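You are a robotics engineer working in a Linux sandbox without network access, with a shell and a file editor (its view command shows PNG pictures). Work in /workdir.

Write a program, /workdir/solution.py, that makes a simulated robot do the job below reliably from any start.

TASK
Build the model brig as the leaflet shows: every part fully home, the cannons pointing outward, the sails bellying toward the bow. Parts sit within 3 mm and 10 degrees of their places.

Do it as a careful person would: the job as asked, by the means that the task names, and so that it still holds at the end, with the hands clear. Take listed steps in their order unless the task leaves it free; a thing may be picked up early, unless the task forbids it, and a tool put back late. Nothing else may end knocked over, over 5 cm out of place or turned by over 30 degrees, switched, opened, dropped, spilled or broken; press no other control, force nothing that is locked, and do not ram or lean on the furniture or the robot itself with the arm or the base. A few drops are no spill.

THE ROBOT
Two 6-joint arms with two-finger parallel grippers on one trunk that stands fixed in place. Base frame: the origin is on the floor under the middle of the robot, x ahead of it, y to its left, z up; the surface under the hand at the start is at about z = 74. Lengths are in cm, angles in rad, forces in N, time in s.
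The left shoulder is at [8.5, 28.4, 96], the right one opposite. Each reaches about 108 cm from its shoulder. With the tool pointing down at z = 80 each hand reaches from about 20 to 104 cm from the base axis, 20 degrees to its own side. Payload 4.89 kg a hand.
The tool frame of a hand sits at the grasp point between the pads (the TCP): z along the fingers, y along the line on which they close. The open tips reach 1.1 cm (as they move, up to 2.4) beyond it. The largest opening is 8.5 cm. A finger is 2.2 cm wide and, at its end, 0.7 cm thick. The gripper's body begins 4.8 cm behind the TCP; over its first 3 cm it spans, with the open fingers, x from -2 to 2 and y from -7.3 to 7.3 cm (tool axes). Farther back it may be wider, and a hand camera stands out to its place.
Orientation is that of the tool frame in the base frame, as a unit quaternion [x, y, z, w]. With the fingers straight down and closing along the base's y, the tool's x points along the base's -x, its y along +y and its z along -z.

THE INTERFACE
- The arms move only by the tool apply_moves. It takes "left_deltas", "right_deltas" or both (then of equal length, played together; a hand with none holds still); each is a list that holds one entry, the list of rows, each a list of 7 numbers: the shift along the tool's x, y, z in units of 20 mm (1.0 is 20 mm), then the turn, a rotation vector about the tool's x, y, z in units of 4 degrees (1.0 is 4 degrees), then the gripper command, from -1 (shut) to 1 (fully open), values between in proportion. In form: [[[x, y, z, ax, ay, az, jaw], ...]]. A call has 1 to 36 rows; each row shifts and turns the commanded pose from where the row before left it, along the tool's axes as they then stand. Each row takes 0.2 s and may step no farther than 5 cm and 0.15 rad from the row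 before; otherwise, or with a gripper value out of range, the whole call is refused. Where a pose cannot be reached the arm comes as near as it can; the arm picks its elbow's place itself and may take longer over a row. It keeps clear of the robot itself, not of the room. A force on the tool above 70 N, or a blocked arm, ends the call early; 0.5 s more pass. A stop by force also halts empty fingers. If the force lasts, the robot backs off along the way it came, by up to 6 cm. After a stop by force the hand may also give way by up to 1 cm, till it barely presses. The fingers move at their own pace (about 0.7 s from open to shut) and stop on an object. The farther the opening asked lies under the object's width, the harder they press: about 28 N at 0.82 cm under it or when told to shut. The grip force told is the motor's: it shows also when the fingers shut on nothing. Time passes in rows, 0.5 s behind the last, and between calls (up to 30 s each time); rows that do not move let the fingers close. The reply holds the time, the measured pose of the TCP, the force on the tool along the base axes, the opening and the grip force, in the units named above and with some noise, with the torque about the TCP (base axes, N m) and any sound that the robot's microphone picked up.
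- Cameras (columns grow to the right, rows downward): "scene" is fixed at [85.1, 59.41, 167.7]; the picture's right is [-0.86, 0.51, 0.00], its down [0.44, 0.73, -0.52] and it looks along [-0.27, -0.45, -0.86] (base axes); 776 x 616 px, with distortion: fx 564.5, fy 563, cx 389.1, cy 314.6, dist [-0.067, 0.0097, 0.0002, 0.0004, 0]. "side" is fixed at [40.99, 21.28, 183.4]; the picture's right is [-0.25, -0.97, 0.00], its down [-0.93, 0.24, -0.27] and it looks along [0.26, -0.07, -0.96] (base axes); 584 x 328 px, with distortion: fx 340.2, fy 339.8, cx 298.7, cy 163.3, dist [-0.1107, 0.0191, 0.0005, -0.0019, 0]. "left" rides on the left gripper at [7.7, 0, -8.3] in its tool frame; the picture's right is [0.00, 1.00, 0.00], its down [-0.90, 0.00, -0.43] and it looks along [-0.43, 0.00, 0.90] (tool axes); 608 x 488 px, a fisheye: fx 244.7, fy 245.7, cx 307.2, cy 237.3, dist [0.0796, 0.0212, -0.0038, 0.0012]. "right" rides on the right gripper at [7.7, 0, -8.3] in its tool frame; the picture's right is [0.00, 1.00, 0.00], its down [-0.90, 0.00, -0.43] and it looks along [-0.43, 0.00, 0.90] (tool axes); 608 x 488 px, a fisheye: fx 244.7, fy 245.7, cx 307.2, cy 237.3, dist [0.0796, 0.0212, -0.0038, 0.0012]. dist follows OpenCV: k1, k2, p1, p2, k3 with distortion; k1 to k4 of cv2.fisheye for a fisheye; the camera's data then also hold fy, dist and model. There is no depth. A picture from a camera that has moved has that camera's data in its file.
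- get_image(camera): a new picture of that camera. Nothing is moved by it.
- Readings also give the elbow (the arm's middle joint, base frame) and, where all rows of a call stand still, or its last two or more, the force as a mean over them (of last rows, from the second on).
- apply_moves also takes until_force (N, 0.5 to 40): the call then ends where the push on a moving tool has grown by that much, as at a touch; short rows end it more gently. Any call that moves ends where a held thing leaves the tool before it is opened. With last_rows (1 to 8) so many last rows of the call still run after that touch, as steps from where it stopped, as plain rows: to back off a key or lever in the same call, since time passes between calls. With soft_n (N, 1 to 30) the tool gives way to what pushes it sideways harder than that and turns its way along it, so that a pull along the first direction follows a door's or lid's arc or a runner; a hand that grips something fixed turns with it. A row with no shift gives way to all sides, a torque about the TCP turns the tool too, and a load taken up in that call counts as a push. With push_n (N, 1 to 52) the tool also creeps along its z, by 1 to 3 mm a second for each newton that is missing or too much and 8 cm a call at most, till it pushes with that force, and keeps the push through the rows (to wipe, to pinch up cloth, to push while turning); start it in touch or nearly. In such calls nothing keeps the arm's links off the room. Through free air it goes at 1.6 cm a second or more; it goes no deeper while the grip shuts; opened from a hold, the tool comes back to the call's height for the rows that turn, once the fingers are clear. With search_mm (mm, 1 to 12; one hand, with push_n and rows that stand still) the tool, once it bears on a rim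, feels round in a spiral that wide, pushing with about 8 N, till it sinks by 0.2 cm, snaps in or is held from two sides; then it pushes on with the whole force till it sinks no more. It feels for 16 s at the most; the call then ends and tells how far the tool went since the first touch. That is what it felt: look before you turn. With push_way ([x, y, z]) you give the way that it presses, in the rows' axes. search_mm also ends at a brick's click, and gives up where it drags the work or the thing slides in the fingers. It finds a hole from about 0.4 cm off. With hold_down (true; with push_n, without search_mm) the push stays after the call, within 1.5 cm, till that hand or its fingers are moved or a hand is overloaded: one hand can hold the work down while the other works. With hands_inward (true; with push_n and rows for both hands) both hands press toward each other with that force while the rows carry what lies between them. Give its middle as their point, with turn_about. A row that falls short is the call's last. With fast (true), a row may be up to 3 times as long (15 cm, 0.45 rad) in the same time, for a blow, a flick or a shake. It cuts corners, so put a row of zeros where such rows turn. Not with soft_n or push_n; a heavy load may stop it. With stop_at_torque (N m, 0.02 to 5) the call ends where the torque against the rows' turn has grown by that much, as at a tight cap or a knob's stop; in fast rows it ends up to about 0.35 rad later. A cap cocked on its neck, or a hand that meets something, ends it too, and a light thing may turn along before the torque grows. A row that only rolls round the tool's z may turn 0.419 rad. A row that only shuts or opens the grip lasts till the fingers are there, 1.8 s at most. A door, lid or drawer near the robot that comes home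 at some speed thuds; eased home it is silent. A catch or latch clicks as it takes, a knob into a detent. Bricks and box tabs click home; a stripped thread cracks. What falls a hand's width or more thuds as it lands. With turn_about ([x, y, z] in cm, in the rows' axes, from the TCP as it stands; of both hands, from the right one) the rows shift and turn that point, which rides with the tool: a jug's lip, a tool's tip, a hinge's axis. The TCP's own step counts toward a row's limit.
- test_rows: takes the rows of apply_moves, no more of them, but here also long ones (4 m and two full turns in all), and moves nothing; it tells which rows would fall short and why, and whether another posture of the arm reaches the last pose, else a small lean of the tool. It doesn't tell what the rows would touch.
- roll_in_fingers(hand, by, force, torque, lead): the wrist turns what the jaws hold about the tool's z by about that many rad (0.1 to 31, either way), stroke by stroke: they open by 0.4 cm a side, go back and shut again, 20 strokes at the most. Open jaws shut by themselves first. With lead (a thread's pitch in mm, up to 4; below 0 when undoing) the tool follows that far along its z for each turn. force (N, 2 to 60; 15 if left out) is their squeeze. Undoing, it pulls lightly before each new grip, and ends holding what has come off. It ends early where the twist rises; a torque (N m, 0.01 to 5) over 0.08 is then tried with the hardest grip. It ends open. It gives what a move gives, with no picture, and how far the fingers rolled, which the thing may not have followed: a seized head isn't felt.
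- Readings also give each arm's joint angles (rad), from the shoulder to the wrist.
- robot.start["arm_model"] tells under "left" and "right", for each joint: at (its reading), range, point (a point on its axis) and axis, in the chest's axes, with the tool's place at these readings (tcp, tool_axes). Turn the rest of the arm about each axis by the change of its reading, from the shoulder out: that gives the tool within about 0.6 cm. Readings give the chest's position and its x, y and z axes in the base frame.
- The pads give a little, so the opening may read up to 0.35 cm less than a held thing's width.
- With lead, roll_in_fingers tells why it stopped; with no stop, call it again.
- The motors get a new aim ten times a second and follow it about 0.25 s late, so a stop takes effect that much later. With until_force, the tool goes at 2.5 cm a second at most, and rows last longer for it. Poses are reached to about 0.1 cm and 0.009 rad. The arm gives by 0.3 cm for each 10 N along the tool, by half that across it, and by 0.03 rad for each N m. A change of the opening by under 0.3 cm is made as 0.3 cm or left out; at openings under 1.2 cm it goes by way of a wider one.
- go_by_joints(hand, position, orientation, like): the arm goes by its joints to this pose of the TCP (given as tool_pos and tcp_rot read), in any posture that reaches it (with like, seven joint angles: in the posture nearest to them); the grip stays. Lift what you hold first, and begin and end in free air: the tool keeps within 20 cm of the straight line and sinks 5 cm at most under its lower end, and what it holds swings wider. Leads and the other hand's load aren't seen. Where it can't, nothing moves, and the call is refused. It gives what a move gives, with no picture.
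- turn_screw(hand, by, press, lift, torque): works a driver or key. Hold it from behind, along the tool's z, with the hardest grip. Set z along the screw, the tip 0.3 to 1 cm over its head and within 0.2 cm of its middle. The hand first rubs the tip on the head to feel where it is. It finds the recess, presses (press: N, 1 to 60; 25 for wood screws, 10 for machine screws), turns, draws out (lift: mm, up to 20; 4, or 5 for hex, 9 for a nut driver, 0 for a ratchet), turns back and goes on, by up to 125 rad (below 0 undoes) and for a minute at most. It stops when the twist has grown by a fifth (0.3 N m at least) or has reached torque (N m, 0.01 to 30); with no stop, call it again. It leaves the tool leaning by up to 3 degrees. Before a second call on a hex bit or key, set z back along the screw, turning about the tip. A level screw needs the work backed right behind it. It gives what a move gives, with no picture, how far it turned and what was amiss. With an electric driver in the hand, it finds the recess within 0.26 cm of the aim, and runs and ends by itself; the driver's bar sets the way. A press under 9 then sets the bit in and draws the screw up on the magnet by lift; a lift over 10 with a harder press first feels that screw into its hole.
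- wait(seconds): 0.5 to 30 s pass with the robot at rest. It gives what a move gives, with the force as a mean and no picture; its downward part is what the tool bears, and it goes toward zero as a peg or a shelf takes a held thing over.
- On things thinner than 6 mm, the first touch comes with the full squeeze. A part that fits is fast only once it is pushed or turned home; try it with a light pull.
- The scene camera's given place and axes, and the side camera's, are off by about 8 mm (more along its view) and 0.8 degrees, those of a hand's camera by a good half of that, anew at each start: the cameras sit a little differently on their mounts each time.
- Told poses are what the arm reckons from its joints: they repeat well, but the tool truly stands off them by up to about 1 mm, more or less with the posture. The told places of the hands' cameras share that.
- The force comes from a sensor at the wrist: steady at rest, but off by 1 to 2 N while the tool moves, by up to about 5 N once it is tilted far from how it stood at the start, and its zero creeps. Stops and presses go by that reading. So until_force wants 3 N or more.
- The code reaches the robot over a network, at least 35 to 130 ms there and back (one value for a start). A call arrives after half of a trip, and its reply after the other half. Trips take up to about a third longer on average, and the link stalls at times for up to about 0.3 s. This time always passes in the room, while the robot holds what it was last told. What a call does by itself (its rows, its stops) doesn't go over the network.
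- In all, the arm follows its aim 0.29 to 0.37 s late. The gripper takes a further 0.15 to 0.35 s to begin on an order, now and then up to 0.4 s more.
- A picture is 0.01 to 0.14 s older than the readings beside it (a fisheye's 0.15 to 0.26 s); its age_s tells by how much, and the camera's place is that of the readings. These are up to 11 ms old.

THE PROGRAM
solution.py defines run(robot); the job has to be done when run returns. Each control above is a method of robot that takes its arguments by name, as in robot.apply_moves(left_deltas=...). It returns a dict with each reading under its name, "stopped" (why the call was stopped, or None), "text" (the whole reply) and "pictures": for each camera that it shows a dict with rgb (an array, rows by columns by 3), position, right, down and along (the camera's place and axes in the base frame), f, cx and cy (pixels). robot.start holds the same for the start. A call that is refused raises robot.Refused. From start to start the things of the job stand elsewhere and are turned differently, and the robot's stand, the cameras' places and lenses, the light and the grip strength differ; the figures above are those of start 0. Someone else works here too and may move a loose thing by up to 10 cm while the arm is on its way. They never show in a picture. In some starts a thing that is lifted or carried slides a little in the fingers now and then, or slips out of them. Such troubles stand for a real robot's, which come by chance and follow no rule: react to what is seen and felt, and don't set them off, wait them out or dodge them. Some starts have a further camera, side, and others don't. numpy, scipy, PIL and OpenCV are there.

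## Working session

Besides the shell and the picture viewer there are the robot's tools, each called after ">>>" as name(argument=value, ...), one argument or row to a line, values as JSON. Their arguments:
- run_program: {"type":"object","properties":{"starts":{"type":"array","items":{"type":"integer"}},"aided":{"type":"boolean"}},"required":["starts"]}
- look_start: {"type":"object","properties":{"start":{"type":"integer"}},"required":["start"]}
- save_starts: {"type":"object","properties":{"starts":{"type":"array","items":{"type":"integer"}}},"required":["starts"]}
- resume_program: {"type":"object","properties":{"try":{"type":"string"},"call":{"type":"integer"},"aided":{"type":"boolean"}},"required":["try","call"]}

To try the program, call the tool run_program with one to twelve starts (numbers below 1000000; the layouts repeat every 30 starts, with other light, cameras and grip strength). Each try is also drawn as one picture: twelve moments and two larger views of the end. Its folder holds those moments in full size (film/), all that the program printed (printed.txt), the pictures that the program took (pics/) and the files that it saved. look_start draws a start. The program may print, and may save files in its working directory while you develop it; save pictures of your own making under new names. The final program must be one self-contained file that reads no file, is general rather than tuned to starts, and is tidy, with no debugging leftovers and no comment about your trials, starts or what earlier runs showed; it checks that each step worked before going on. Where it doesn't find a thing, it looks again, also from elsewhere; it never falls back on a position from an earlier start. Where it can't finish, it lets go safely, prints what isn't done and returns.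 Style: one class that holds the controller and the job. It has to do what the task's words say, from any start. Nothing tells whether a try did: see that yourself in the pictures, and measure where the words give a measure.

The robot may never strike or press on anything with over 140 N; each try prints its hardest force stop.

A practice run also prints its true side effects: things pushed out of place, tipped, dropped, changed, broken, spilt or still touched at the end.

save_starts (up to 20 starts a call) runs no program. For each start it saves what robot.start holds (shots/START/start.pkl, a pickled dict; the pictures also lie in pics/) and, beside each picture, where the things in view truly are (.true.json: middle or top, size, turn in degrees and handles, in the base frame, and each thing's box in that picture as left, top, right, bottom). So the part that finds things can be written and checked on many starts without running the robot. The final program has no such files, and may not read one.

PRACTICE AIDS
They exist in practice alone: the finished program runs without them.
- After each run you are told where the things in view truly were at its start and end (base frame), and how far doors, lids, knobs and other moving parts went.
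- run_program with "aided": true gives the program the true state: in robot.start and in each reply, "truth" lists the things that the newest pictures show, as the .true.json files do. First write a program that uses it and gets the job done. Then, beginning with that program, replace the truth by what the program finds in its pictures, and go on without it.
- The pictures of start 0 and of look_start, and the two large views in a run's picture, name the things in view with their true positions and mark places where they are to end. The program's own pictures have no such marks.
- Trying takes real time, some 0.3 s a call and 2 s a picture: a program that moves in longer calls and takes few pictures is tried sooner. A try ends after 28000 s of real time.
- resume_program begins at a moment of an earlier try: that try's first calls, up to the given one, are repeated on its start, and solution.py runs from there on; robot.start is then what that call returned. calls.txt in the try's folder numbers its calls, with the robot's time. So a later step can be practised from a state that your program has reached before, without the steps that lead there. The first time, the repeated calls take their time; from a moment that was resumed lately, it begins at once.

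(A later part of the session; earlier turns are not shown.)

```bash
cd /workdir && cat src/h_parts.py src/m_job.py
```

```text
# -------------------------------------------------------------------------- finding parts

# What a cell of a chart shows when no part is before it: unknown, or one of these paints.
UNKNOWN, ON_MAT, ON_TABLE, ON_DECK = range(4)
GROUND_PAINTS = {ON_MAT: ['mat'], ON_TABLE: ['mat', 'table'], ON_DECK: ['tan']}
SHADES, CELL = 40, 0.2


@functools.cache
def evidence_table():
    """For each ground and colour, the log odds of each paint against that ground."""
    levels = np.float32((np.arange(SHADES) + 0.5) ** 2 * 280 / SHADES ** 2)
    colours, likely = tones(np.array(list(itertools.product(levels, repeat=3)))), {}
    for name, (spread, *shades) in PAINTS.items():
        spreads = np.array([0.15 + spread, spread, spread])
        apart = norm((colours[:, None] - tones(np.array(shades))) / spreads)
        likely[name] = ((1 + apart ** 2 / 6) ** -4.5).mean(1, keepdims=True) / spreads.prod()
    paints = np.hstack(list(likely.values()))
    stray, table = 0.1 * paints.mean(1, keepdims=True) + 0.01, [np.zeros_like(paints)]
    for names in GROUND_PAINTS.values():
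        ground = sum(likely[name] for name in names)
        table.append(np.log((paints + 0.1 * ground + 0.5 * stray) / (ground + stray)))
    return np.float32(np.vstack(table))


def evidence_rows(grounds, colours):
    shades = np.minimum(np.sqrt(colours / 280) * SHADES, SHADES - 1).astype(np.int32)
    return grounds * SHADES ** 3 + shades @ (SHADES ** 2, SHADES, 1)


def likeness(thing, views, others):
    """The mean log odds that a thing's paints show at its place, rather than the bench or the deck."""
    shape, total, area = thing.shape, 0.0, 0.5
    at, ways = carry(thing.place, shape.skin_at), shape.skin_way @ thing.place[:3, :3].T
    for view in views:
        areas = shape.skin_area * np.maximum((unit(view.pose[:3, 3] - at) * ways).sum(1), 0)
        areas *= sees(view, at + 0.08 * ways, others) & (shape.skin_paint != list(PAINTS).index('cloth'))
        colours = colours_at(view, at[None])[0]
        odds = [evidence_table()[evidence_rows(ground, colours), shape.skin_paint] for ground in (ON_TABLE, ON_DECK)]
        total, area = total + areas @ np.minimum(*odds), area + areas.sum()
    return total / area


def make_chart(view, ground, others):
    """A picture laid on the ground's level; each cell holds its row of the evidence table."""
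    eye = view.pose[:3, 3]
    low, high = np.maximum(ground.low - 12, eye[:2] - 42), np.minimum(ground.high + 12, eye[:2] + 42)
    grid = level_grid((low + high) / 2, np.maximum(high - low, 2), CELL, ground.level)
    colours, seen = rectified(view, grid, others)
    seen = cv2.erode(np.uint8(seen), np.ones((3, 3)))
    rows = np.pad(evidence_rows(ground.shows(grid), colours) * seen, 1).astype(np.int32)
    return Record(eye=np.float32(eye), level=ground.level, grid=grid, rows=rows, corner=np.float32(grid[0, 0, :2] - 1.5 * CELL))


def read_chart(chart, points):
    """The rows of the evidence table for what the chart shows behind these points."""
    stretch = np.float32((chart.eye[2] - chart.level) / CELL) / np.maximum(chart.eye[2] - points[..., 2], 1)
    column, row = [np.clip((points[..., i] - chart.eye[i]) * stretch + (chart.eye[i] - chart.corner[i]) / CELL,
                           0, chart.rows.shape[1 - i] - 1).astype(np.int32) for i in (0, 1)]
    return chart.rows[row, column]


def cover(chart, shape, place):
    """Blanks the cells of a chart that a newly found thing hides."""
    eye, middle = chart.eye, carry(place, shape.middle)
    coarse = chart.grid[1::3, 1::3]
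    hidden = hides(shape, carry(inverse(place), coarse.reshape(-1, 3)), carry(inverse(place), eye), 0.2)
    hidden = np.pad(hidden.reshape(coarse.shape[:2]).repeat(3, 0).repeat(3, 1), (1, 3))
    chart.rows[hidden[:chart.rows.shape[0], :chart.rows.shape[1]]] = 0


def trust(charts, points, most):
    """How much each chart counts for each point: the nearest few that see it count."""
    weights = np.array([(read_chart(c, points) > 0) * (25 / np.maximum(norm(points - c.eye), 18)) ** 3 for c in charts])
    weights[weights < np.sort(weights, 0)[-min(most, len(charts))]] = 0
    return weights / (weights.sum(0) + 0.1)


def rate(rest, places, charts, trusts, count=300):
    """The evidence, in cm², that the charts give for a part resting so at each of these poses."""
    shape, places = rest.shape, np.float32(places)
    pick = slice(None, None, max(1, len(shape.skin_at) // count))
    points = np.float32(shape.skin_at[pick]) @ places[:, :3, :3].transpose(0, 2, 1) + places[:, None, :3, 3]
    total = np.zeros(len(places))
    for chart, weights in zip(charts, np.broadcast_to(trusts, (len(charts), len(places)))):
        i = np.flatnonzero(weights)
        if len(i):
            eyes = ((chart.eye - places[i, :3, 3])[:, None] @ places[i, :3, :3])[:, 0]
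            areas = shown_areas(shape, unit(eyes - np.float32(rest.centre)), pick)
            evidence = evidence_table()[read_chart(chart, points[i]), shape.skin_paint[pick]]
            total[i] += weights[i] * (areas * evidence).sum(1) * pick.step
    return total


def rests_of(kind):
    """The ways in which a part stays put: on its stand, or on a face of its outline."""
    if kind.rests is None:
        shape = kind.shape
        solid = [hull for hull, (_, paint) in zip(shape.hulls, shape.pieces) if paint != 'cloth']
        centre = np.average([hull.points.mean(0) for hull in solid], 0, [hull.volume for hull in solid])
        planes = ConvexHull(shape.corners).equations
        heights = -(planes[:, :3] @ centre + planes[:, 3])
        kind.rests, downs = [], []
        for i in np.argsort(heights):
            down = planes[i, :3]
            steady = heights[i] < heights[planes[:, :3] @ down > 0.99].min() + 1e-3
            inside = (planes[:, :3] @ (centre + (heights[i] - 1e-3) * down) + planes[:, 3]).max() < 0
            if steady and inside and heights[i] < 2 * heights.min() and not any(down @ other > 0.95 for other in downs):
                downs += [variant[:3, :3] @ down for variant in kind.variants]
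                kind.rests.append(Record(kind=kind, shape=shape, centre=centre, stand=None,
                                         place=pose(heights[i] * Z) @ swing(down, -Z) @ pose(-centre)))
        if kind.stand:
            both = shape.pieces + [(carry(kind.stand.place, c), paint) for c, paint in kind.stand.shape.pieces]
            kind.rests.append(Record(kind=kind, shape=make_shape(both, 0.3), centre=centre, stand=kind.stand,
                                     place=pose(-centre * (1, 1, 0)) @ inverse(kind.stand.place)))
        for rest in kind.rests:
            rest.wide = norm(carry(rest.place, rest.shape.corners)[:, :2]).max()
    return kind.rests


def dropped(rest, places, ground):
    """These poses, raised or sunk till the shape touches the ground."""
    if rest.stand:
        points = (places @ rest.stand.place)[:, None, :3, 3]
    else:
        points = rest.shape.cloud @ places[:, :3, :3].transpose(0, 2, 1) + places[:, None, :3, 3]
    places = places.copy()
    places[:, 2, 3] -= (points[..., 2] - ground.height(points)).min(1)
    return places


def guesses(rest, charts, ground):
    """Rough poses at which a part might rest so: the best for each neighbourhood and heading."""
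    feet = level_grid((ground.low + ground.high) / 2, ground.high - ground.low, 0.6, 0).reshape(-1, 3)
    feet[:, 2] = ground.height(feet)
    centres = np.float32(feet + carry(rest.place, rest.centre))
    trusts, odds = trust(charts, centres, 4), evidence_table()[:, np.unique(rest.shape.skin_paint)].max(1)
    likely = np.flatnonzero((trusts * [np.minimum(odds[read_chart(c, centres)], 2) for c in charts]).sum(0) > 0.9)
    full = 360 / len(rest.kind.variants) if abs(rest.place[2, 2]) > 0.9 else 360
    yaws = np.linspace(0, full, int(full * rest.wide / 50) + 4)[1:]
    turns, scores = np.array([spin(Z, yaw) @ rest.place for yaw in yaws]), np.zeros((len(feet), len(yaws)))
    for first in range(0, len(likely), 100):
        batch = likely[first:first + 100]
        places = np.repeat(turns[None], len(batch), 0)
        places[..., :3, 3] += feet[batch, None]
        scores[batch] = rate(rest, places.reshape(-1, 4, 4), charts, trusts[:, batch].repeat(len(yaws), 1),
                             90).reshape(len(batch), -1)
    kept, feet, scores = [], feet[likely], scores[likely]
    while len(kept) < 60 and scores.max(initial=0) > 2:
        i, j = np.unravel_index(scores.argmax(), scores.shape)
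        kept.append(Record(rest=rest, place=pose(feet[i]) @ turns[j], score=scores[i, j], at=feet[i]))
        alike = abs((yaws - yaws[j] + full / 2) % full - full / 2) < min(50, full / 3)
        scores[np.outer(norm(feet - feet[i]) < 1.5, alike)] = 0
    return kept


def polish(guess, charts, trusts, ground):
    """Shakes a guess about, keeping what the charts like best and what lies lowest."""
    rest, noise = guess.rest, np.random.default_rng(0)
    guess.on_edge = np.ptp(ground.height(carry(guess.place, 1.2 * rest.shape.corners))) > 0 and not rest.stand
    for size in (0.4, 0.3, 0.2, 0.12) + (0.3, 0.2, 0.12) * bool(guess.on_edge):
        shifts, turns = noise.normal(size=(2, 50, 3)) * size * (np.arange(50) > 0)[:, None]
        about, places = carry(guess.place, rest.centre), np.repeat(guess.place[None], 50, 0)
        turns = Rotation.from_rotvec(turns * (guess.on_edge, guess.on_edge, 1.3) / rest.wide).as_matrix()
        places[:, :3, :3] = turns @ places[:, :3, :3]
        places[:, :3, 3] = about + shifts + turns @ (guess.place[:3, 3] - about)
        places = dropped(rest, places, ground)
        scores = rate(rest, places, charts, trusts)
        best = (scores - 4 * (places[:, 2, :3] @ rest.centre + places[:, 2, 3])).argmax()
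        guess.place, guess.score = places[best], scores[best]


def views_on(shape, place, views, others):
    """The nearest few views that show most of a shape."""
    points = carry(place, shape.cloud[::20])
    views = sorted(views, key=lambda view: norm(view.pose[:3, 3] - place[:3, 3]))
    return list(itertools.islice((view for view in views if sees(view, points, others).mean() > 0.5), 4))


def fit_part(thing, views, others):
    """Fits a loose part's edges to pictures. Gives its pose and the share of them that they bear out."""
    stiffness = springs((0.5, 0.5, 0.02), (0.1, 0.1, 8)) if thing.upright else springs((0.3, 0.3, 0.06), (3, 3, 6))
    return fit_edges(thing.rest.shape, thing.place, views, stiffness, others)


def make_part(guess, views, ground, others):
    """A guess fitted by its edges, and set level if it stands nearly so."""
    rest, place = guess.rest, guess.place
    if guess.on_edge:
        place = fit_edges(rest.shape, place, views, springs((0.3, 0.3, 0.3), (8, 8, 8)), others, reaches=(6, 4, 3, 2))[0]
    upright = place[2, 2] > 0.993 and not rest.stand
    if upright:
        place = nudged(place, turn=turn_of(swing(place[:3, 2], Z)), about=carry(place, rest.centre))
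        levels = ground.height(carry(place, rest.shape.corners))
        place[2, 3] = levels[abs(levels - place[2, 3]).argmin()]
    thing = Record(kind=rest.kind, shape=rest.kind.shape, place=place, loose=True, upright=upright, rest=rest,
                   sure=not guess.on_edge and bool(upright or rest.stand), views=views)
    thing.place, thing.share = fit_part(thing, views, others)
    return thing


def best_of(rivals, views, charts, ground, others):
    """The part that best explains the spot on which these guesses compete."""
    trusts = trust(charts, np.float32([carry(rivals[0].place, rivals[0].rest.centre)]), 6)
    for guess in rivals:
        polish(guess, charts, trusts, ground)
    lead, *rivals = sorted(rivals, key=lambda guess: -guess.score)
    views = views_on(lead.rest.shape, lead.place, views, others)
    things = [make_part(guess, views, ground, others)
              for guess in [lead] + [guess for guess in rivals[:5] if guess.score > 0.65 * lead.score]]
    for thing in things:
        thing.score = rate(thing.rest, thing.place[None], charts, trusts)[0]
        thing.merit = thing.score * (0.1 + thing.share)
    best = max(things, key=lambda thing: thing.merit)
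    for thing in things:
        alike = thing.kind is best.kind and any(angle_between(thing.place @ v, best.place) < 20 for v in best.kind.variants)
        best.sure &= best.share > 0.38 and (alike or 1.25 * thing.merit < best.merit)
    return best


def find_parts(wanted, views, ground, others):
    """Looks on some ground for parts of the wanted kinds, the clearest first; `others` are known to be there."""
    charts, found = [make_chart(view, ground, others) for view in views], []

    def lacking(kind):
        return sum(other is kind for other in wanted) > sum(thing.kind is kind for thing in found)

    for on_stand in (True, False):
        kinds = filter(lacking, {kind.name: kind for kind in wanted}.values())
        pool = [guess for kind in kinds for rest in rests_of(kind) if bool(rest.stand) == on_stand
                for guess in guesses(rest, charts, ground)]
        for _ in range(2 * len(wanted) + 2):
            pool = sorted((g for g in pool if g.score > 2 and lacking(g.rest.kind)), key=lambda g: -g.score)
            if not pool:
                break
            lead = pool[0]
            near = [norm(g.at - lead.at) < 2.5 for g in pool]
            rivals = [g for g in itertools.compress(pool, near) if g.score > 0.55 * lead.score][:14]
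            best = best_of(rivals, views, charts, ground, others + [(t.rest.shape, t.place) for t in found])
            pool = [g for g, gone in zip(pool, near) if not gone]
            if best.share > (0.35 if on_stand else 0.25) and best.score > (15 if on_stand else 3):
                found.append(best)
                for chart in charts:
                    cover(chart, best.rest.shape, best.place)
                for g in pool:
                    if norm(g.at - lead.at) < best.shape.radius + g.rest.shape.radius + 2:
                        trusts = trust(charts, np.float32([carry(g.place, g.rest.centre)]), 4)
                        g.score = rate(g.rest, g.place[None], charts, trusts, 90)[0]
    return found


# -------------------------------------------------------------------------------- the job

def fixture(shape, place):
    return Record(kind=None, shape=shape, place=place, loose=False)


class BrigBuilder:
    """Drives both arms and builds the brig."""

    def __init__(self, robot):
        self.robot, self.reading = robot, robot.start
        self.kinds = make_kinds()
        self.steps = make_seats(self.kinds)
        self.seats = list(itertools.chain(*self.steps))
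        self.jaw = dict.fromkeys(HANDS, FULL_OPENING)
        self.mount = dict.fromkeys(HANDS, np.eye(4))
        self.load = dict.fromkeys(HANDS)
        self.hull = fixture(make_shape(hull_pieces(), 0.5), None)
        self.mat = None
        self.things = []
        self.cloud = None

    # ---- the robot

    def tool(self, hand):
        tool = pose(self.reading[hand + '_tool_pos'])
        tool[:3, :3] = Rotation.from_quat(self.reading[hand + '_tcp_rot']).as_matrix()
        return tool

    def width(self, hand):
        return self.reading[hand + '_grip_width']

    def follow(self, hand, poses, **options):
        """Takes the tool through these poses, one to a row. Tells whether it got through unstopped."""
        jaw = float(np.clip(2 * self.jaw[hand] / FULL_OPENING - 1, -1, 1))
        steps = [inverse(a) @ b for a, b in zip([self.tool(hand)] + poses, poses)]
        rows = [[*map(float, step[:3, 3] / 2), *map(float, np.degrees(turn_of(step)) / 4), jaw] for step in steps]
        for first in range(0, len(rows), 36):
            self.reading = self.robot.apply_moves(**{hand + '_deltas': [rows[first:first + 36]]}, **options)
            if self.reading['stopped']:
                return False
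        return True

    def move(self, hand, goal, stride=2.0, **options):
        return self.follow(hand, between(self.tool(hand), goal, stride) + [goal], **options)

    def set_jaw(self, hand, opening):
        self.jaw[hand] = min(opening, FULL_OPENING)
        self.follow(hand, [self.tool(hand)])

    def view_of(self, hand, picture):
        screens = [(hand_solid(self.width(hand)).screen, self.tool(hand))]
        other = HANDS[hand == 'left']
        return make_view(picture, self.mount[hand], screens + [(hand_solid(self.width(other)), self.tool(other))])

    def snap(self, hand):
        return self.view_of(hand, self.robot.get_image(camera=hand)['pictures'][hand])

    # ---- what is in the way

    def add(self, thing):
        self.things.append(thing)
        self.cloud = None

    def remove(self, thing):
        self.things = [other for other in self.things if other is not thing]
        self.cloud = None

    def relocate(self, thing, place):
        thing.place, self.cloud = place, None

    def solids(self, *skip):
        return [(thing.shape, thing.place) for thing in self.things if not any(thing is s for s in skip)]

    def floor(self, points):
        """The height of the mat or the table under these points."""
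        if self.mat is None:
            return np.full(points.shape[:-1], MAT_TOP)
        return np.where(over_mat(self.mat, points, 0.25), MAT_TOP, TABLE_TOP)

    def obstacles(self, skip=()):
        """Points all over the known things."""
        key = tuple(map(id, skip))
        self.cloud = self.cloud or {}
        if key not in self.cloud:
            clouds = [carry(place, shape.cloud) for shape, place in self.solids(*skip)]
            self.cloud[key] = np.vstack(clouds + [np.zeros((1, 3))]).astype(np.float32)
        return self.cloud[key]

    def room(self, hand, tool, opening, load=None, skip=()):
        """How far arm, hand and load would keep from everything, up to 3 cm; below 0 if out of reach."""
        posture = arm_posture(hand, tool)
        if posture is None:
            return -1.0
        room, cloud = 3.0, self.obstacles(skip)
        bodies = [(hand_solid(opening), tool)] + ([(load.shape, tool @ load.grip)] if load else [])
        for solid, place in bodies:
            corners = carry(place, solid.corners)
            room = min(room, (corners[:, 2] - self.floor(corners)).min())
            near = cloud[cloud[:, 2] > corners[:, 2].min() - room]
            near = carry(inverse(place).astype(np.float32), near)
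            near = near[((near > solid.corners.min(0) - room) & (near < solid.corners.max(0) + room)).all(1)]
            if len(near):
                room = min(room, distance(solid, near).min())
        lowest = posture.joints[:, 2].min()
        near = cloud[cloud[:, 2] > lowest - 10][::3]
        for a, b in zip(posture.joints, posture.joints[1:]):
            along = np.clip((near - a) @ (b - a) / norm(b - a) ** 2, 0, 1)
            room = min(room, norm(near - a - along[:, None] * (b - a)).min(initial=99) - 7)
        return min(room, lowest - MAT_TOP - 8)

    # ---- getting about

    def raised(self, hand, tool, height):
        """This pose at that height, drawn in toward the arm's foot as far as its reach demands."""
        inward = unit(np.array([6, 42 if hand == 'left' else -42, 0]) - tool[:3, 3] * (1, 1, 0))
        poses = (nudged(tool, max(height - tool[2, 3], 0) * Z + pull * inward) for pull in range(0, 30, 2))
        return next((p for p in poses if arm_posture(hand, p)), tool)

    def route(self, hand, goal):
        """A clear way to the goal, as low as it may be; None if there is none."""
        start, load = self.tool(hand), self.load[hand]
        opening = self.width(hand) if load else max(self.width(hand), self.jaw[hand])
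        ends = [(end[:3, 3], self.room(hand, end, opening, load)) for end in (start, goal)]

        def reachable(poses):
            postures = [arm_posture(hand, p) for p in poses]
            return all(postures) and all(abs(a.roll - b.roll) < 1 for a, b in zip(postures, postures[1:]))

        @functools.cache
        def leg(i, j):
            a, b = stops[i], stops[j]
            if np.allclose(a, b):
                return [], []
            for winding in (0, -1, 1):
                poses = between(a, b, 2.0, winding)
                if reachable([a] * bool(arm_posture(hand, a)) + poses):
                    checks = [[p, None] for first in range(4) for p in poses[first::4]]
                    return between(a, b, 3.5 if load else 4.5, winding) + [b], checks
            return None

        def clear(checks, margin):
            for check in checks:
                if check[1] is None:
                    check[1] = self.room(hand, check[0], opening, load)
                if check[1] < min(margin, *[room - 0.1 + margin / 8 * norm(check[0][:3, 3] - at) for at, room in ends]):
                    return False
            return True

        stops, ways = [start, goal], [(0, 1)]
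        for z in np.arange(min(start[2, 3], goal[2, 3]) + 3, 126, 4):
            n = len(stops)
            front = pose((45, (start[1, 3] + goal[1, 3]) / 2, z)) @ DOWN
            stops += [self.raised(hand, start, z), self.raised(hand, goal, z), front]
            ways.insert(n // 3 + 1, (0, n, n + 1, 1))
            ways += [(0, n, n + 2, n + 1, 1)] * int(z > 100)
        for margin, way in itertools.product((1.8, 0.9, 0.3), ways):
            legs = [leg(i, j) for i, j in zip(way, way[1:])]
            if all(legs) and all(clear(checks, margin) for _, checks in legs):
                return [p for poses, _ in legs for p in poses] + [goal]
        return None

    def park(self, hand):
        """Takes a hand to its own side, out of the other's way."""
        side = 1 if hand == 'left' else -1
        goal = pose((38, 62 * side, 106)) @ spin(Z, 40 * side) @ DOWN
        if norm(self.tool(hand)[:3, 3] - goal[:3, 3]) > 3:
            poses = self.route(hand, goal)
            return bool(poses) and self.follow(hand, poses)
        return True

    def travel(self, hand, goal, opening=None):
        """Goes to a pose by a clear way, once the other hand is aside. Tells whether it arrived."""
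        if opening is not None:
            self.jaw[hand] = min(opening, FULL_OPENING)
        poses = self.park(HANDS[hand == 'left']) and self.route(hand, goal)
        if not poses or not self.follow(hand, poses):
            return False
        return norm(self.tool(hand)[:3, 3] - goal[:3, 3]) < 1.5 and angle_between(self.tool(hand), goal) < 3

    def look(self, hand, target, away, yaw, tilt=0):
        """A picture of the target, from the clear pose that is nearest to the one asked for."""
        changes = itertools.product((0, 25, -25, 50, -50), (0, 12, 24, 36, -12), (0, 4, 8))
        for turn, lean, more in sorted(changes, key=lambda c: abs(c[0]) / 25 + abs(c[1]) / 12 + c[2] / 4):
            tool = aiming(target, away + more, yaw + turn, tilt + lean)
            if self.room(hand, tool, self.jaw[hand]) > 2.5 and self.travel(hand, tool):
                return self.snap(hand)
        return None
```

```bash
cd /workdir && cat src/n_survey.py src/p_plan.py dev_tail.py sumlog.py ed.py
```

```text
    # ---- finding things

    def find_ship(self, ahead):
        """Finds the hull, and from its deck how each hand's camera sits. Gives the pictures taken."""
        self.mount = dict.fromkeys(HANDS, np.eye(4))
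        views = [self.look('right', np.array([ahead, y, DECK_TOP]), 35, 0) for y in (-8, 18)]
        place, match = find_hull(list(filter(None, views)))
        self.note('hull', match, place)
        if match < 0.55:
            return []
        self.hull.place, views, places = place, [], []
        with self.keeping_high():
            for hand in HANDS[::-1]:
                own = []
                for x, *stance in ((0, 27, 0, 0), (4, 21, -80, 0), (-8, 22, -30, 25), (-4, 21, 80, 0), (6, 22, 30, 25)):
                    own += filter(None, [self.look(hand, carry(place, x * X), *stance)])
                if len(own) < 3:
                    return []
                fitted, self.mount[hand], share = calibrate(own, find_hull(own, place)[0])
                self.note('calibrated', share)
                if share < 0.5:
                    return []
                views, places = views + own, places + [fitted]
        apart = inverse(places[0]) @ places[1]
        self.hull.place = places[0] @ pose(apart[:3, 3] / 2, turn_of(apart) / 2)
        self.add(self.hull)
        return views

    @contextlib.contextmanager
    def keeping_high(self):
        """Keeps the hands above whatever may stand about the hull unseen."""
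        guard = fixture(make_shape([(box(100, 40, -8, 5, 0, -5), 'mat')], 2), self.hull.place)
        self.add(guard)
        yield
        self.remove(guard)

    def sweep(self, spread=1.0, yaw=0):
        """Pictures from all over the mat, or spread wider."""
        spots = {'left': [(-8, 0), (-8, 19), (-8, 38), (10, 38), (10, 19)],
                 'right': [(10, 0), (10, -19), (10, -38), (-8, -38), (-8, -19)]}
        with self.keeping_high():
            views = [self.look(hand, carry(self.mat, np.array([x, y, 0]) * spread), 26, yaw)
                     for hand in HANDS for x, y in spots[hand]]
        return list(filter(None, views))

    def survey(self):
        """Finds the hull, the mat, the leaflet and the parts. Tells whether the hull was found."""
        views = self.find_ship(62) or self.find_ship(74) or self.find_ship(50)
        if views:
            self.mat = find_mat(views, self.hull.place)
            views += self.sweep()
            self.mat = find_mat(views, self.hull.place)
            place, match = find_leaflet(views, self.mat)
            if match > 0.6:
                self.add(fixture(make_shape(leaflet_pieces(), 1.2), place))
            self.discover(views, bench_ground(self.mat, self.mat[:3, 3], MAT_HALF + 13))
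        return bool(views)

    def loose(self, kind=None):
        return [thing for thing in self.things if thing.loose and (kind is None or thing.kind is kind)]

    def missing(self):
        """The kinds of the parts that are neither in their seats nor known to lie anywhere."""
        kinds = []
        for seats in self.steps:
            count = sum(seat.part is None for seat in seats) - len(self.loose(seats[0].kind))
            kinds += [seats[0].kind] * count
        return kinds

    def discover(self, views, ground):
        """Looks on some ground for the missing parts. Gives those found."""
        found = find_parts(self.missing(), views, ground, self.solids()) if views and self.missing() else []
        for thing in found:
            self.add(thing)
            stand = thing.rest.stand
            if stand and not any(shape is stand.shape and norm(place[:2, 3] - thing.place[:2, 3]) < 1.5
                                 for shape, place in self.solids()):
                self.add(fixture(stand.shape, thing.place @ stand.place))
        return found

    def ground_at(self, point, half):
        if point[2] > DECK_TOP - 1:
            return deck_ground(self.hull.place)
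        return bench_ground(self.mat, point, half)

    def forget_gone(self, views):
        """Forgets the loose parts whose places these pictures show to be bare. Gives those places."""
        gone = []
        for thing in self.loose():
            centre = carry(thing.place, thing.rest.centre)
            near = [view for view in views if norm(view.pose[:3, 3] - centre) < 35 and sees(view, centre[None])[0]]
            if near:
                ground = self.ground_at(thing.place[:3, 3], 0)
                charts = [make_chart(view, ground, self.solids(thing)) for view in near]
                if rate(thing.rest, thing.place[None], charts, trust(charts, np.float32([centre]), 4))[0] < -1.5:
                    self.remove(thing)
                    gone.append(thing.place[:3, 3])
        return gone

    def look_round(self, point, away, tilt):
        """Pictures of a spot from three sides."""
        for hand in sorted(HANDS, key=lambda hand: norm(self.tool(hand)[:3, 3] - point)):
            views = list(filter(None, [self.look(hand, point, away, yaw, tilt) for yaw in (-55, 0, 55)]))
            if len(views) > 1:
                break
        return views

    def examine(self, thing):
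        """Looks closely at a part whose lie is in doubt, and finds it anew."""
        centre = carry(thing.place, thing.rest.centre)
        views = self.look_round(centre, 12 + 1.5 * thing.shape.radius, 33)
        self.remove(thing)
        found = self.discover(views, self.ground_at(thing.place[:3, 3], 7))
        for other in found:
            other.sure = True
        if not any(other.kind is thing.kind for other in found):
            self.rescan(centre)

    def rescan(self, point):
        """Looks afresh at everything about a spot."""
        point = np.array([*point[:2], MAT_TOP])
        views = self.look_round(point, 25, 18)
        self.forget_gone(views)
        self.discover(views, bench_ground(self.mat, point, 17))

    def search(self, kind):
        """Looks for a part of this kind on the deck and all over the bench, ever wider."""
        for spread, yaw in ((1.0, 0), (1.3, 45), (0.8, -45)):
            if not self.loose(kind):
                views = self.sweep(spread, yaw)
                self.forget_gone(views)
                self.discover(views, bench_ground(self.mat, self.mat[:3, 3], MAT_HALF + 20))
            if not self.loose(kind):
                views = [self.look_round(carry(self.hull.place, x * X), 24, 20) for x in (-11, 2, 12)]
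                self.discover(list(itertools.chain(*views)), deck_ground(self.hull.place))

    def shift_ship(self, change):
        for thing in [self.hull] + [seat.part for seat in self.seats if seat.part]:
            self.relocate(thing, change @ thing.place)

    def sight_deck(self, view, at, others, reaches=(6, 3, 2, 1.5)):
        """Corrects the ship's pose by the pockets' rims about a point. Tells whether they were there."""
        stiffness, moved = springs((0.2, 0.2, 0.01), (0.02, 0.02, 0.5)), np.zeros(6)
        for reach in reaches:
            rims, gain, miss, clear = measure_rims(view, nudged(self.hull.place, moved[:3], moved[3:], at), reach, others)
            weights = 1 / (1 + (norm(rims - at) / 7) ** 2)
            moved += solve_robustly(np.c_[gain, np.cross(rims - at, gain)], miss, clear * weights, stiffness, moved,
                                    0.3 * reach)
        share = (weights * clear * (abs(miss) < 1)).sum() / (weights.sum() + 3)
        self.note('rims', len(rims), share, moved)
        if share > 0.25:
            self.shift_ship(nudged(np.eye(4), moved[:3], moved[3:], at))
        return share > 0.25

    def refind_ship(self, hand):
        """Finds the hull anew when it is not where it was."""
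        middle = self.hull.place[:3, 3]
        views = list(filter(None, [self.look(hand, middle, 32, yaw, 10) for yaw in (-40, 40)]))
        place, match = find_hull(views, self.hull.place)
        if match > 0.4:
            self.shift_ship(place @ inverse(self.hull.place))
            for view in views:
                self.sight_deck(view, place[:3, 3], self.solids(self.hull), (8, 6, 4, 3, 2.5))

    # ---- choosing a grip

    def seat_place(self, seat):
        return self.hull.place @ seat.offset

    def opening_at(self, hand, tool, width, thing, extras):
        """The first of these openings with which the fingers get to the tool's pose and away; else None."""
        if min(self.room(hand, nudged(tool, up * Z), width, skip=[thing]) for up in (0, 2.5)) < 0.12:
            return None
        for extra in extras:
            if width + extra <= FULL_OPENING and all(
                    self.room(hand, tool @ pose(-back * Z), width + extra, skip=[thing]) > need
                    for back, need in ((0, 0.14), (1.2, 0.2), (3, 0.3), (6, 0.6))):
                return width + extra
        return None

    def plan(self, thing, start, goals, rise=2.0, ceiling=7.0):
        """The best hand and grip to take a part from start to one of the goals, with `rise` of room above it."""
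        kind, options = thing.kind, []
        grips = grips_of(kind)
        picks = start @ grips.tools

        def awkward(tools):
            tilt = np.degrees(np.arccos(np.clip(-tools[:, 2, 2], -1, 1)))
            corners = grips.tips @ tools[:, :3, :3].transpose(0, 2, 1) + tools[:, None, :3, 3]
            low = (corners[..., 2] - self.floor(corners)).min(1)
            return np.where((tilt < 64) & (low > 0.12), (tilt / 40) ** 1.5 + 0.1 * (low < 0.25), np.inf)

        holding = grips.costs + 1.5 * (grips.tools[:, :3, 0] @ kind.eye_side < -0.1) + 0.5 * awkward(picks)
        for g, goal in enumerate(goals):
            costs = holding + awkward(goal @ grips.tools)
            options += [(costs[i], g, i) for i in np.flatnonzero(costs < ceiling)]

        @functools.cache
        def strain(hand, g, i):
            tool, up = (picks[i], kind.depth + 1) if g is None else (goals[g] @ grips.tools[i], rise)
            postures = [arm_posture(hand, p) for p in (tool, nudged(tool, up * Z), tool @ pose(-6 * Z))]
            if not all(postures) or max(abs(p.roll) for p in postures) > 2.85:
                return np.inf
            spare = min(p.spare for p in postures)
            failures = sum(g is None and side == hand and angle_between(tool, other) < 25 for side, other in kind.failed)
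            return np.inf if spare < 1.2 else 1 / spare + 0.02 * abs(postures[0].roll) + 0.6 * failures

        @functools.cache
        def opening(hand, g, i):
            tool, extras = (picks[i], (1.6, 0.8)) if g is None else (goals[g] @ grips.tools[i], (0.9, 0.5))
            return self.opening_at(hand, tool, grips.widths[i], thing, extras)

        best = None
        for cost, g, i in sorted(options):
            if best and cost >= best.cost - 0.12:
                break
            for hand in HANDS:
                limit = (best.cost if best else ceiling) - cost - strain(hand, None, i)
                if (limit > 0 and grip_fits(kind, i) and strain(hand, g, i) < limit
                        and opening(hand, None, i) and opening(hand, g, i)):
                    best = Record(cost=cost + strain(hand, None, i) + strain(hand, g, i), thing=thing, hand=hand,
                                  tool=grips.tools[i], width=grips.widths[i], index=g, goal=goals[g], seat=None,
                                  opening=opening(hand, None, i), release=opening(hand, g, i))
        return best

    def plan_seating(self, thing, start, seats, ceiling):
        """The best plan that takes a part from start straight into one of these seats."""
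        choices = [(seat, variant) for seat in seats for variant in thing.kind.variants]
        plan = self.plan(thing, start, [self.seat_place(seat) @ variant for seat, variant in choices],
                         thing.kind.depth + 2, ceiling)
        if plan:
            plan.seat, plan.variant = choices[plan.index]
        return plan

    def free_places(self, thing):
        """Poses in which a part could be laid on the barest spot of the mat that both hands reach."""
        spots = carry(self.mat, level_grid((0, 0), 2 * MAT_HALF - 9, 1.5, 0).reshape(-1, 3))
        apart = KDTree(self.obstacles([thing])[:, :2]).query(spots[:, :2])[0]
        spot = spots[(np.minimum(apart, thing.shape.radius + 7) - 0.06 * norm(spots - (55, 0, MAT_TOP))).argmax()]
        return [pose(spot) @ spin(Z, yaw) @ rest.place
                for rest in rests_of(thing.kind) if not rest.stand for yaw in range(0, 360, 45)]

    def plan_relay(self, thing, seats):
        """The first move for a part that no good grip takes straight to a seat: mostly, to lay it otherwise."""
        places = self.free_places(thing)
        for ceiling in (GOOD_GRIP, POOR_GRIP):
            ready = [place for place in places if self.plan_seating(thing, place, seats, ceiling)]
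            plan = self.plan_seating(thing, thing.place, seats, ceiling) or self.plan(thing, thing.place, ready)
            if plan:
                return plan
        while places:
            plan = self.plan(thing, thing.place, places)
            if not plan or self.plan(thing, places.pop(plan.index), ready):
                return plan
        return None

    def plan_clearing(self, thing):
        """A plan that takes a loose neighbour out of a part's way."""
        for other in sorted(self.loose(), key=lambda other: norm(other.place[:3, 3] - thing.place[:3, 3])):
            if other is not thing and not other.rest.stand and norm(other.place[:3, 3] - thing.place[:3, 3]) < 10:
                plan = self.plan(other, other.place, self.free_places(other))
                if plan:
                    return plan
        return None

    def next_move(self, seats):
        """The best plan toward filling one of these seats; None if there is none."""
        parts = self.loose(seats[0].kind)
        plans = list(filter(None, [self.plan_seating(thing, thing.place, seats, GOOD_GRIP) for thing in parts]))
        if plans:
            return min(plans, key=lambda plan: plan.cost)
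        detours = itertools.chain((self.plan_relay(thing, seats) for thing in parts), map(self.plan_clearing, parts))
        return next(filter(None, detours), None)


import pickle, time, builtins, traceback
np.set_printoptions(precision=2, suppress=True, linewidth=200)
_log = open('log.txt', 'w')
def log(*a): builtins.print(*[round(float(x), 3) if isinstance(x, (float, np.floating)) else x for x in a], file=_log, flush=True)
NAMES={'ship cannon':'cannon','ship boat':'boat','ship helm':'helm','thick mast':'mast'}
def truth_place(x):
    n=NAMES.get(x['name'],x['name']); c=x['centre']; z=x['foot_top_z'][0]; p=pose((c[0],c[1],z))@spin(Z,x['yaw'])
    if n=='cannon': p=p@spin(Z,180)@pose((0,-0.75,0))
    if n=='pennant': p=p@pose((-1.3,0,0))
    if 'sail' in n:
        p=p@pose((-0.8,0,0)); p[2,3]=x['foot_top_z'][1]-1.72
    return n,p
def brief(p): return f'{p[:3,3]} {np.degrees(turn_of(p)).round(1)}'

class Spy:
    def __init__(s, robot): s.r=robot; s.start=robot.start; s.Refused=robot.Refused; s.n=0; s.shots=[]; s.truth={}; s.last=robot.start; s.keep(robot.start); s.t=0
    def keep(s, r):
        for x in r.get('truth') or []: s.truth[x['name'],tuple(x['centre'])]=x
    def apply_moves(s, **k):
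        r=s.r.apply_moves(**k); s.n+=1; h='left' if 'left_deltas' in k else 'right'; s.last=r
        o={a:b for a,b in k.items() if 'deltas' not in a and a!='push_way'}
        log(f"  [{s.n}] t={r['clock']:.0f}",h[0],len(k[h+'_deltas'][0]),o or '',np.array(r[h+'_tool_pos']),'F',r[h+'_contact_force'],'w',r[h+'_grip_width'],(r['stopped'] or '')[:150])
        for k2 in r:
            if 'sound' in k2 or 'heard' in k2: log('SOUND',k2,r[k2])
        return r
    def get_image(s, camera):
        r=s.r.get_image(camera=camera); s.n+=1; s.keep(r)
        p=dict(r['pictures'][camera]); p['cam']=camera; p['last']={k:v for k,v in s.last.items() if k not in('pictures','arm_model','truth')}; p['truth']=r.get('truth'); p['n']=s.n
        p['rgb']=cv2.imencode('.png',p['rgb'],[cv2.IMWRITE_PNG_COMPRESSION,1])[1]
        s.shots.append(p); log(f'  [{s.n}] picture',len(s.shots)-1,camera)
        return r

def show(x): return brief(x) if isinstance(x,np.ndarray) and x.shape==(4,4) else x
def about(t): return f'{t.kind.name} {brief(t.place)} up {t.place[2,2]:.2f} sc {t.score:.0f} sh {t.share:.2f} {"sure" if t.sure else "UNSURE"}'
class Dev(BrigBuilder):
    def note(self,*a): log(*map(show,a))
    def snap(self,hand):
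        v=super().snap(hand); s=self.robot.shots[-1]
        s['world']=[(t.kind.name if t.kind else 'hull' if t is self.hull else None,t.place.copy(),t.loose) for t in self.things]
        s['load']=self.load[hand] and (self.load[hand].kind.name,self.load[hand].grip.copy())
        return v
    def refit_load(self,hand,view):
        a=self.load[hand].grip; super().refit_load(hand,view); b=self.load[hand].grip
        log('refit_load',0,'shift',b[:3,3]-a[:3,3],'turn',np.degrees(turn_of(b@inverse(a))))
    def discover(self,views,ground):
        m=[k.name for k in self.missing()]; f=super().discover(views,ground); log('DISCOVER',len(views),'views, missing',m if len(m)<9 else len(m),'cpu',time.process_time())
        for t in f: log('   found',about(t))
        return f
    def forget_gone(self,views):
        g=super().forget_gone(views)
        if g: log('GONE',g)
        return g
    def carry_out(self,p):
        x=p.thing; log('=====',x.kind.name,'SEAT' if p.seat else 'RELAY',brief(x.place),p.hand,'cost',p.cost,'w',p.width,p.opening,p.release,'tool',brief(p.tool),'cpu',time.process_time())
        ok=super().carry_out(p)
        if not ok: log('FAILED',x.kind.name)
        return ok
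    def route(self,hand,goal):
        r=super().route(hand,goal)
        if not r: log('NO ROUTE',hand,brief(goal))
        return r
for _n in ('examine','rescan','sweep','refind_ship','set_down','inspect'):
    def _f(self,*a,_n=_n,**k): log(_n.upper()); return getattr(BrigBuilder,_n)(self,*a,**k)
    setattr(Dev,_n,_f)
def run(robot):
    spy=Spy(robot); d=Dev(spy)
    if 'SKIP' in globals():
        d.inspect=lambda:0; fill=d.fill
        d.fill=lambda seats: seats[0].kind.name in SKIP or fill(seats[:1] if 'ONE' in globals() else seats)
    try: d.build()
    except Exception: log(traceback.format_exc()); raise
    finally:
        pickle.dump(dict(shots=spy.shots,mount=d.mount,hull=d.hull.place,mat=d.mat,truth=list(spy.truth.values())),open('shots.pkl','wb')); log('cpu',time.process_time())
import sys,re
full='-v' in sys.argv
def sq(l): return re.sub(r'\s+',' ',l).replace('[ ','[').replace(' ]',']')
for run in [a for a in sys.argv[1:] if a!='-v']:
    print('##',run); line=''; odd=False; t=0
    def flush():
        if line and (full or odd): print(line)
    for l in open(f'runs/{run}/log.txt'):
        l=sq(l.rstrip()); w=l.split()
        if not w: continue
        if l.startswith('====='):
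            flush(); m=re.search(r'===== (\D+) (SEAT|RELAY) \[.*\] (left|right) cost (\S+) w (\S+)',l); line=f't{t} {m[1]} {m[2][0]} {m[3][0]} c{float(m[4]):.1f} w{m[5]}:'; odd=False
        elif l.startswith(' ['):
            m=re.search(r't=(\d+)',l); t=m[1] if m else t
            if re.search(r' w [-\d.]+ \S',l):
                msg=re.split(r' w [-\d.]+ ',l)[-1]
                if 'it sank and' not in msg and 'as much as was asked' not in msg and 'search' not in msg and 'felt' not in msg: line+=f' STOP{w[0]}'+msg[:80]; odd=True
        elif w[0]=='approach': line+=f' A{float(w[1]):.2f}'; odd|=float(w[1])<0.3
        elif w[0]=='load': slid=float(w[2])>float(w[1]); line+=f' L{float(w[1]):.2f}'+(f'>{float(w[2]):.2f}' if slid else ''); odd|=slid or float(w[1])<0.25
        elif w[0]=='refit_load': line+=l[l.index('['):l.index(']')+1] if not slid else l[l.index('['):]
        elif w[0]=='shows': line+=f' H{float(w[-1]):.1f}'; odd|=float(w[-1])<0
        elif w[0] in('hull','calibrated'): line+=f' {w[0]} {w[1]}'; odd|=float(w[1])<0.65
        elif w[0]=='INSPECT': flush(); line='INSPECT'; odd=False
        elif w[0]=='rims': line+=f' R{w[1]}/{float(w[2]):.2f}'; odd|=float(w[2])<0.3
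        elif w[0]=='support': line+=f' S{float(w[1]):.2f}'; odd|=float(w[1])<0.25
        elif w[0] in('touch','searched','repushed'): line+=f' {w[0][0]}{float(w[1]):.2f}'; odd|=w[0]=='repushed' and not -0.8<float(w[1])<0.3 or w[0]=='searched'
        elif w[0]=='pushed': line+=f' p{w[1]}:{float(w[2]):.2f}/{float(w[4]):.2f}'+('' if w[5]=='True' else ' LOOSE'); odd|=w[5]!='True'
        elif w[0]=='seated':
            m=re.search(r' ([\d.]+) (\[.*?\]) (\[.*\])',l); line+=f' H{float(m[1]):.2f}{m[2]}'+(m[3] if max(abs(float(x)) for x in m[3][1:-1].split())>2 else ''); odd|=float(m[1])<0.25 or max(abs(float(x)) for x in m[2][1:-1].split())>0.2
        elif w[0]=='found':
            if 'EXAMINE' in line or 'RESCAN' in line or 'SWEEP' in line and 'SEAT' in line: line+=' F:'+re.sub(r'\] \[.*\]',']',l[7:])
        elif w[0]=='DISCOVER': pass
        elif w[0]=='EXAMINE': line+=' EXAMINE'
        elif w[0]=='SWEEP' and not line: pass
        elif w[0]=='cpu': flush(); line=''; print('end t',t,l)
        else: line+=' '+l[:150]; odd=True
    flush()
def sub(f,a,b):
    f='/workdir/'+f; s=open(f).read(); assert s.count(a)==1,(f,a,s.count(a)); open(f,'w').write(s.replace(a,b))
def between(f,a,b,new):
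    f='/workdir/'+f; s=open(f).read(); i=s.index(a); j=s.index(b,i) if b else len(s); open(f,'w').write(s[:i]+new+s[j:])
```

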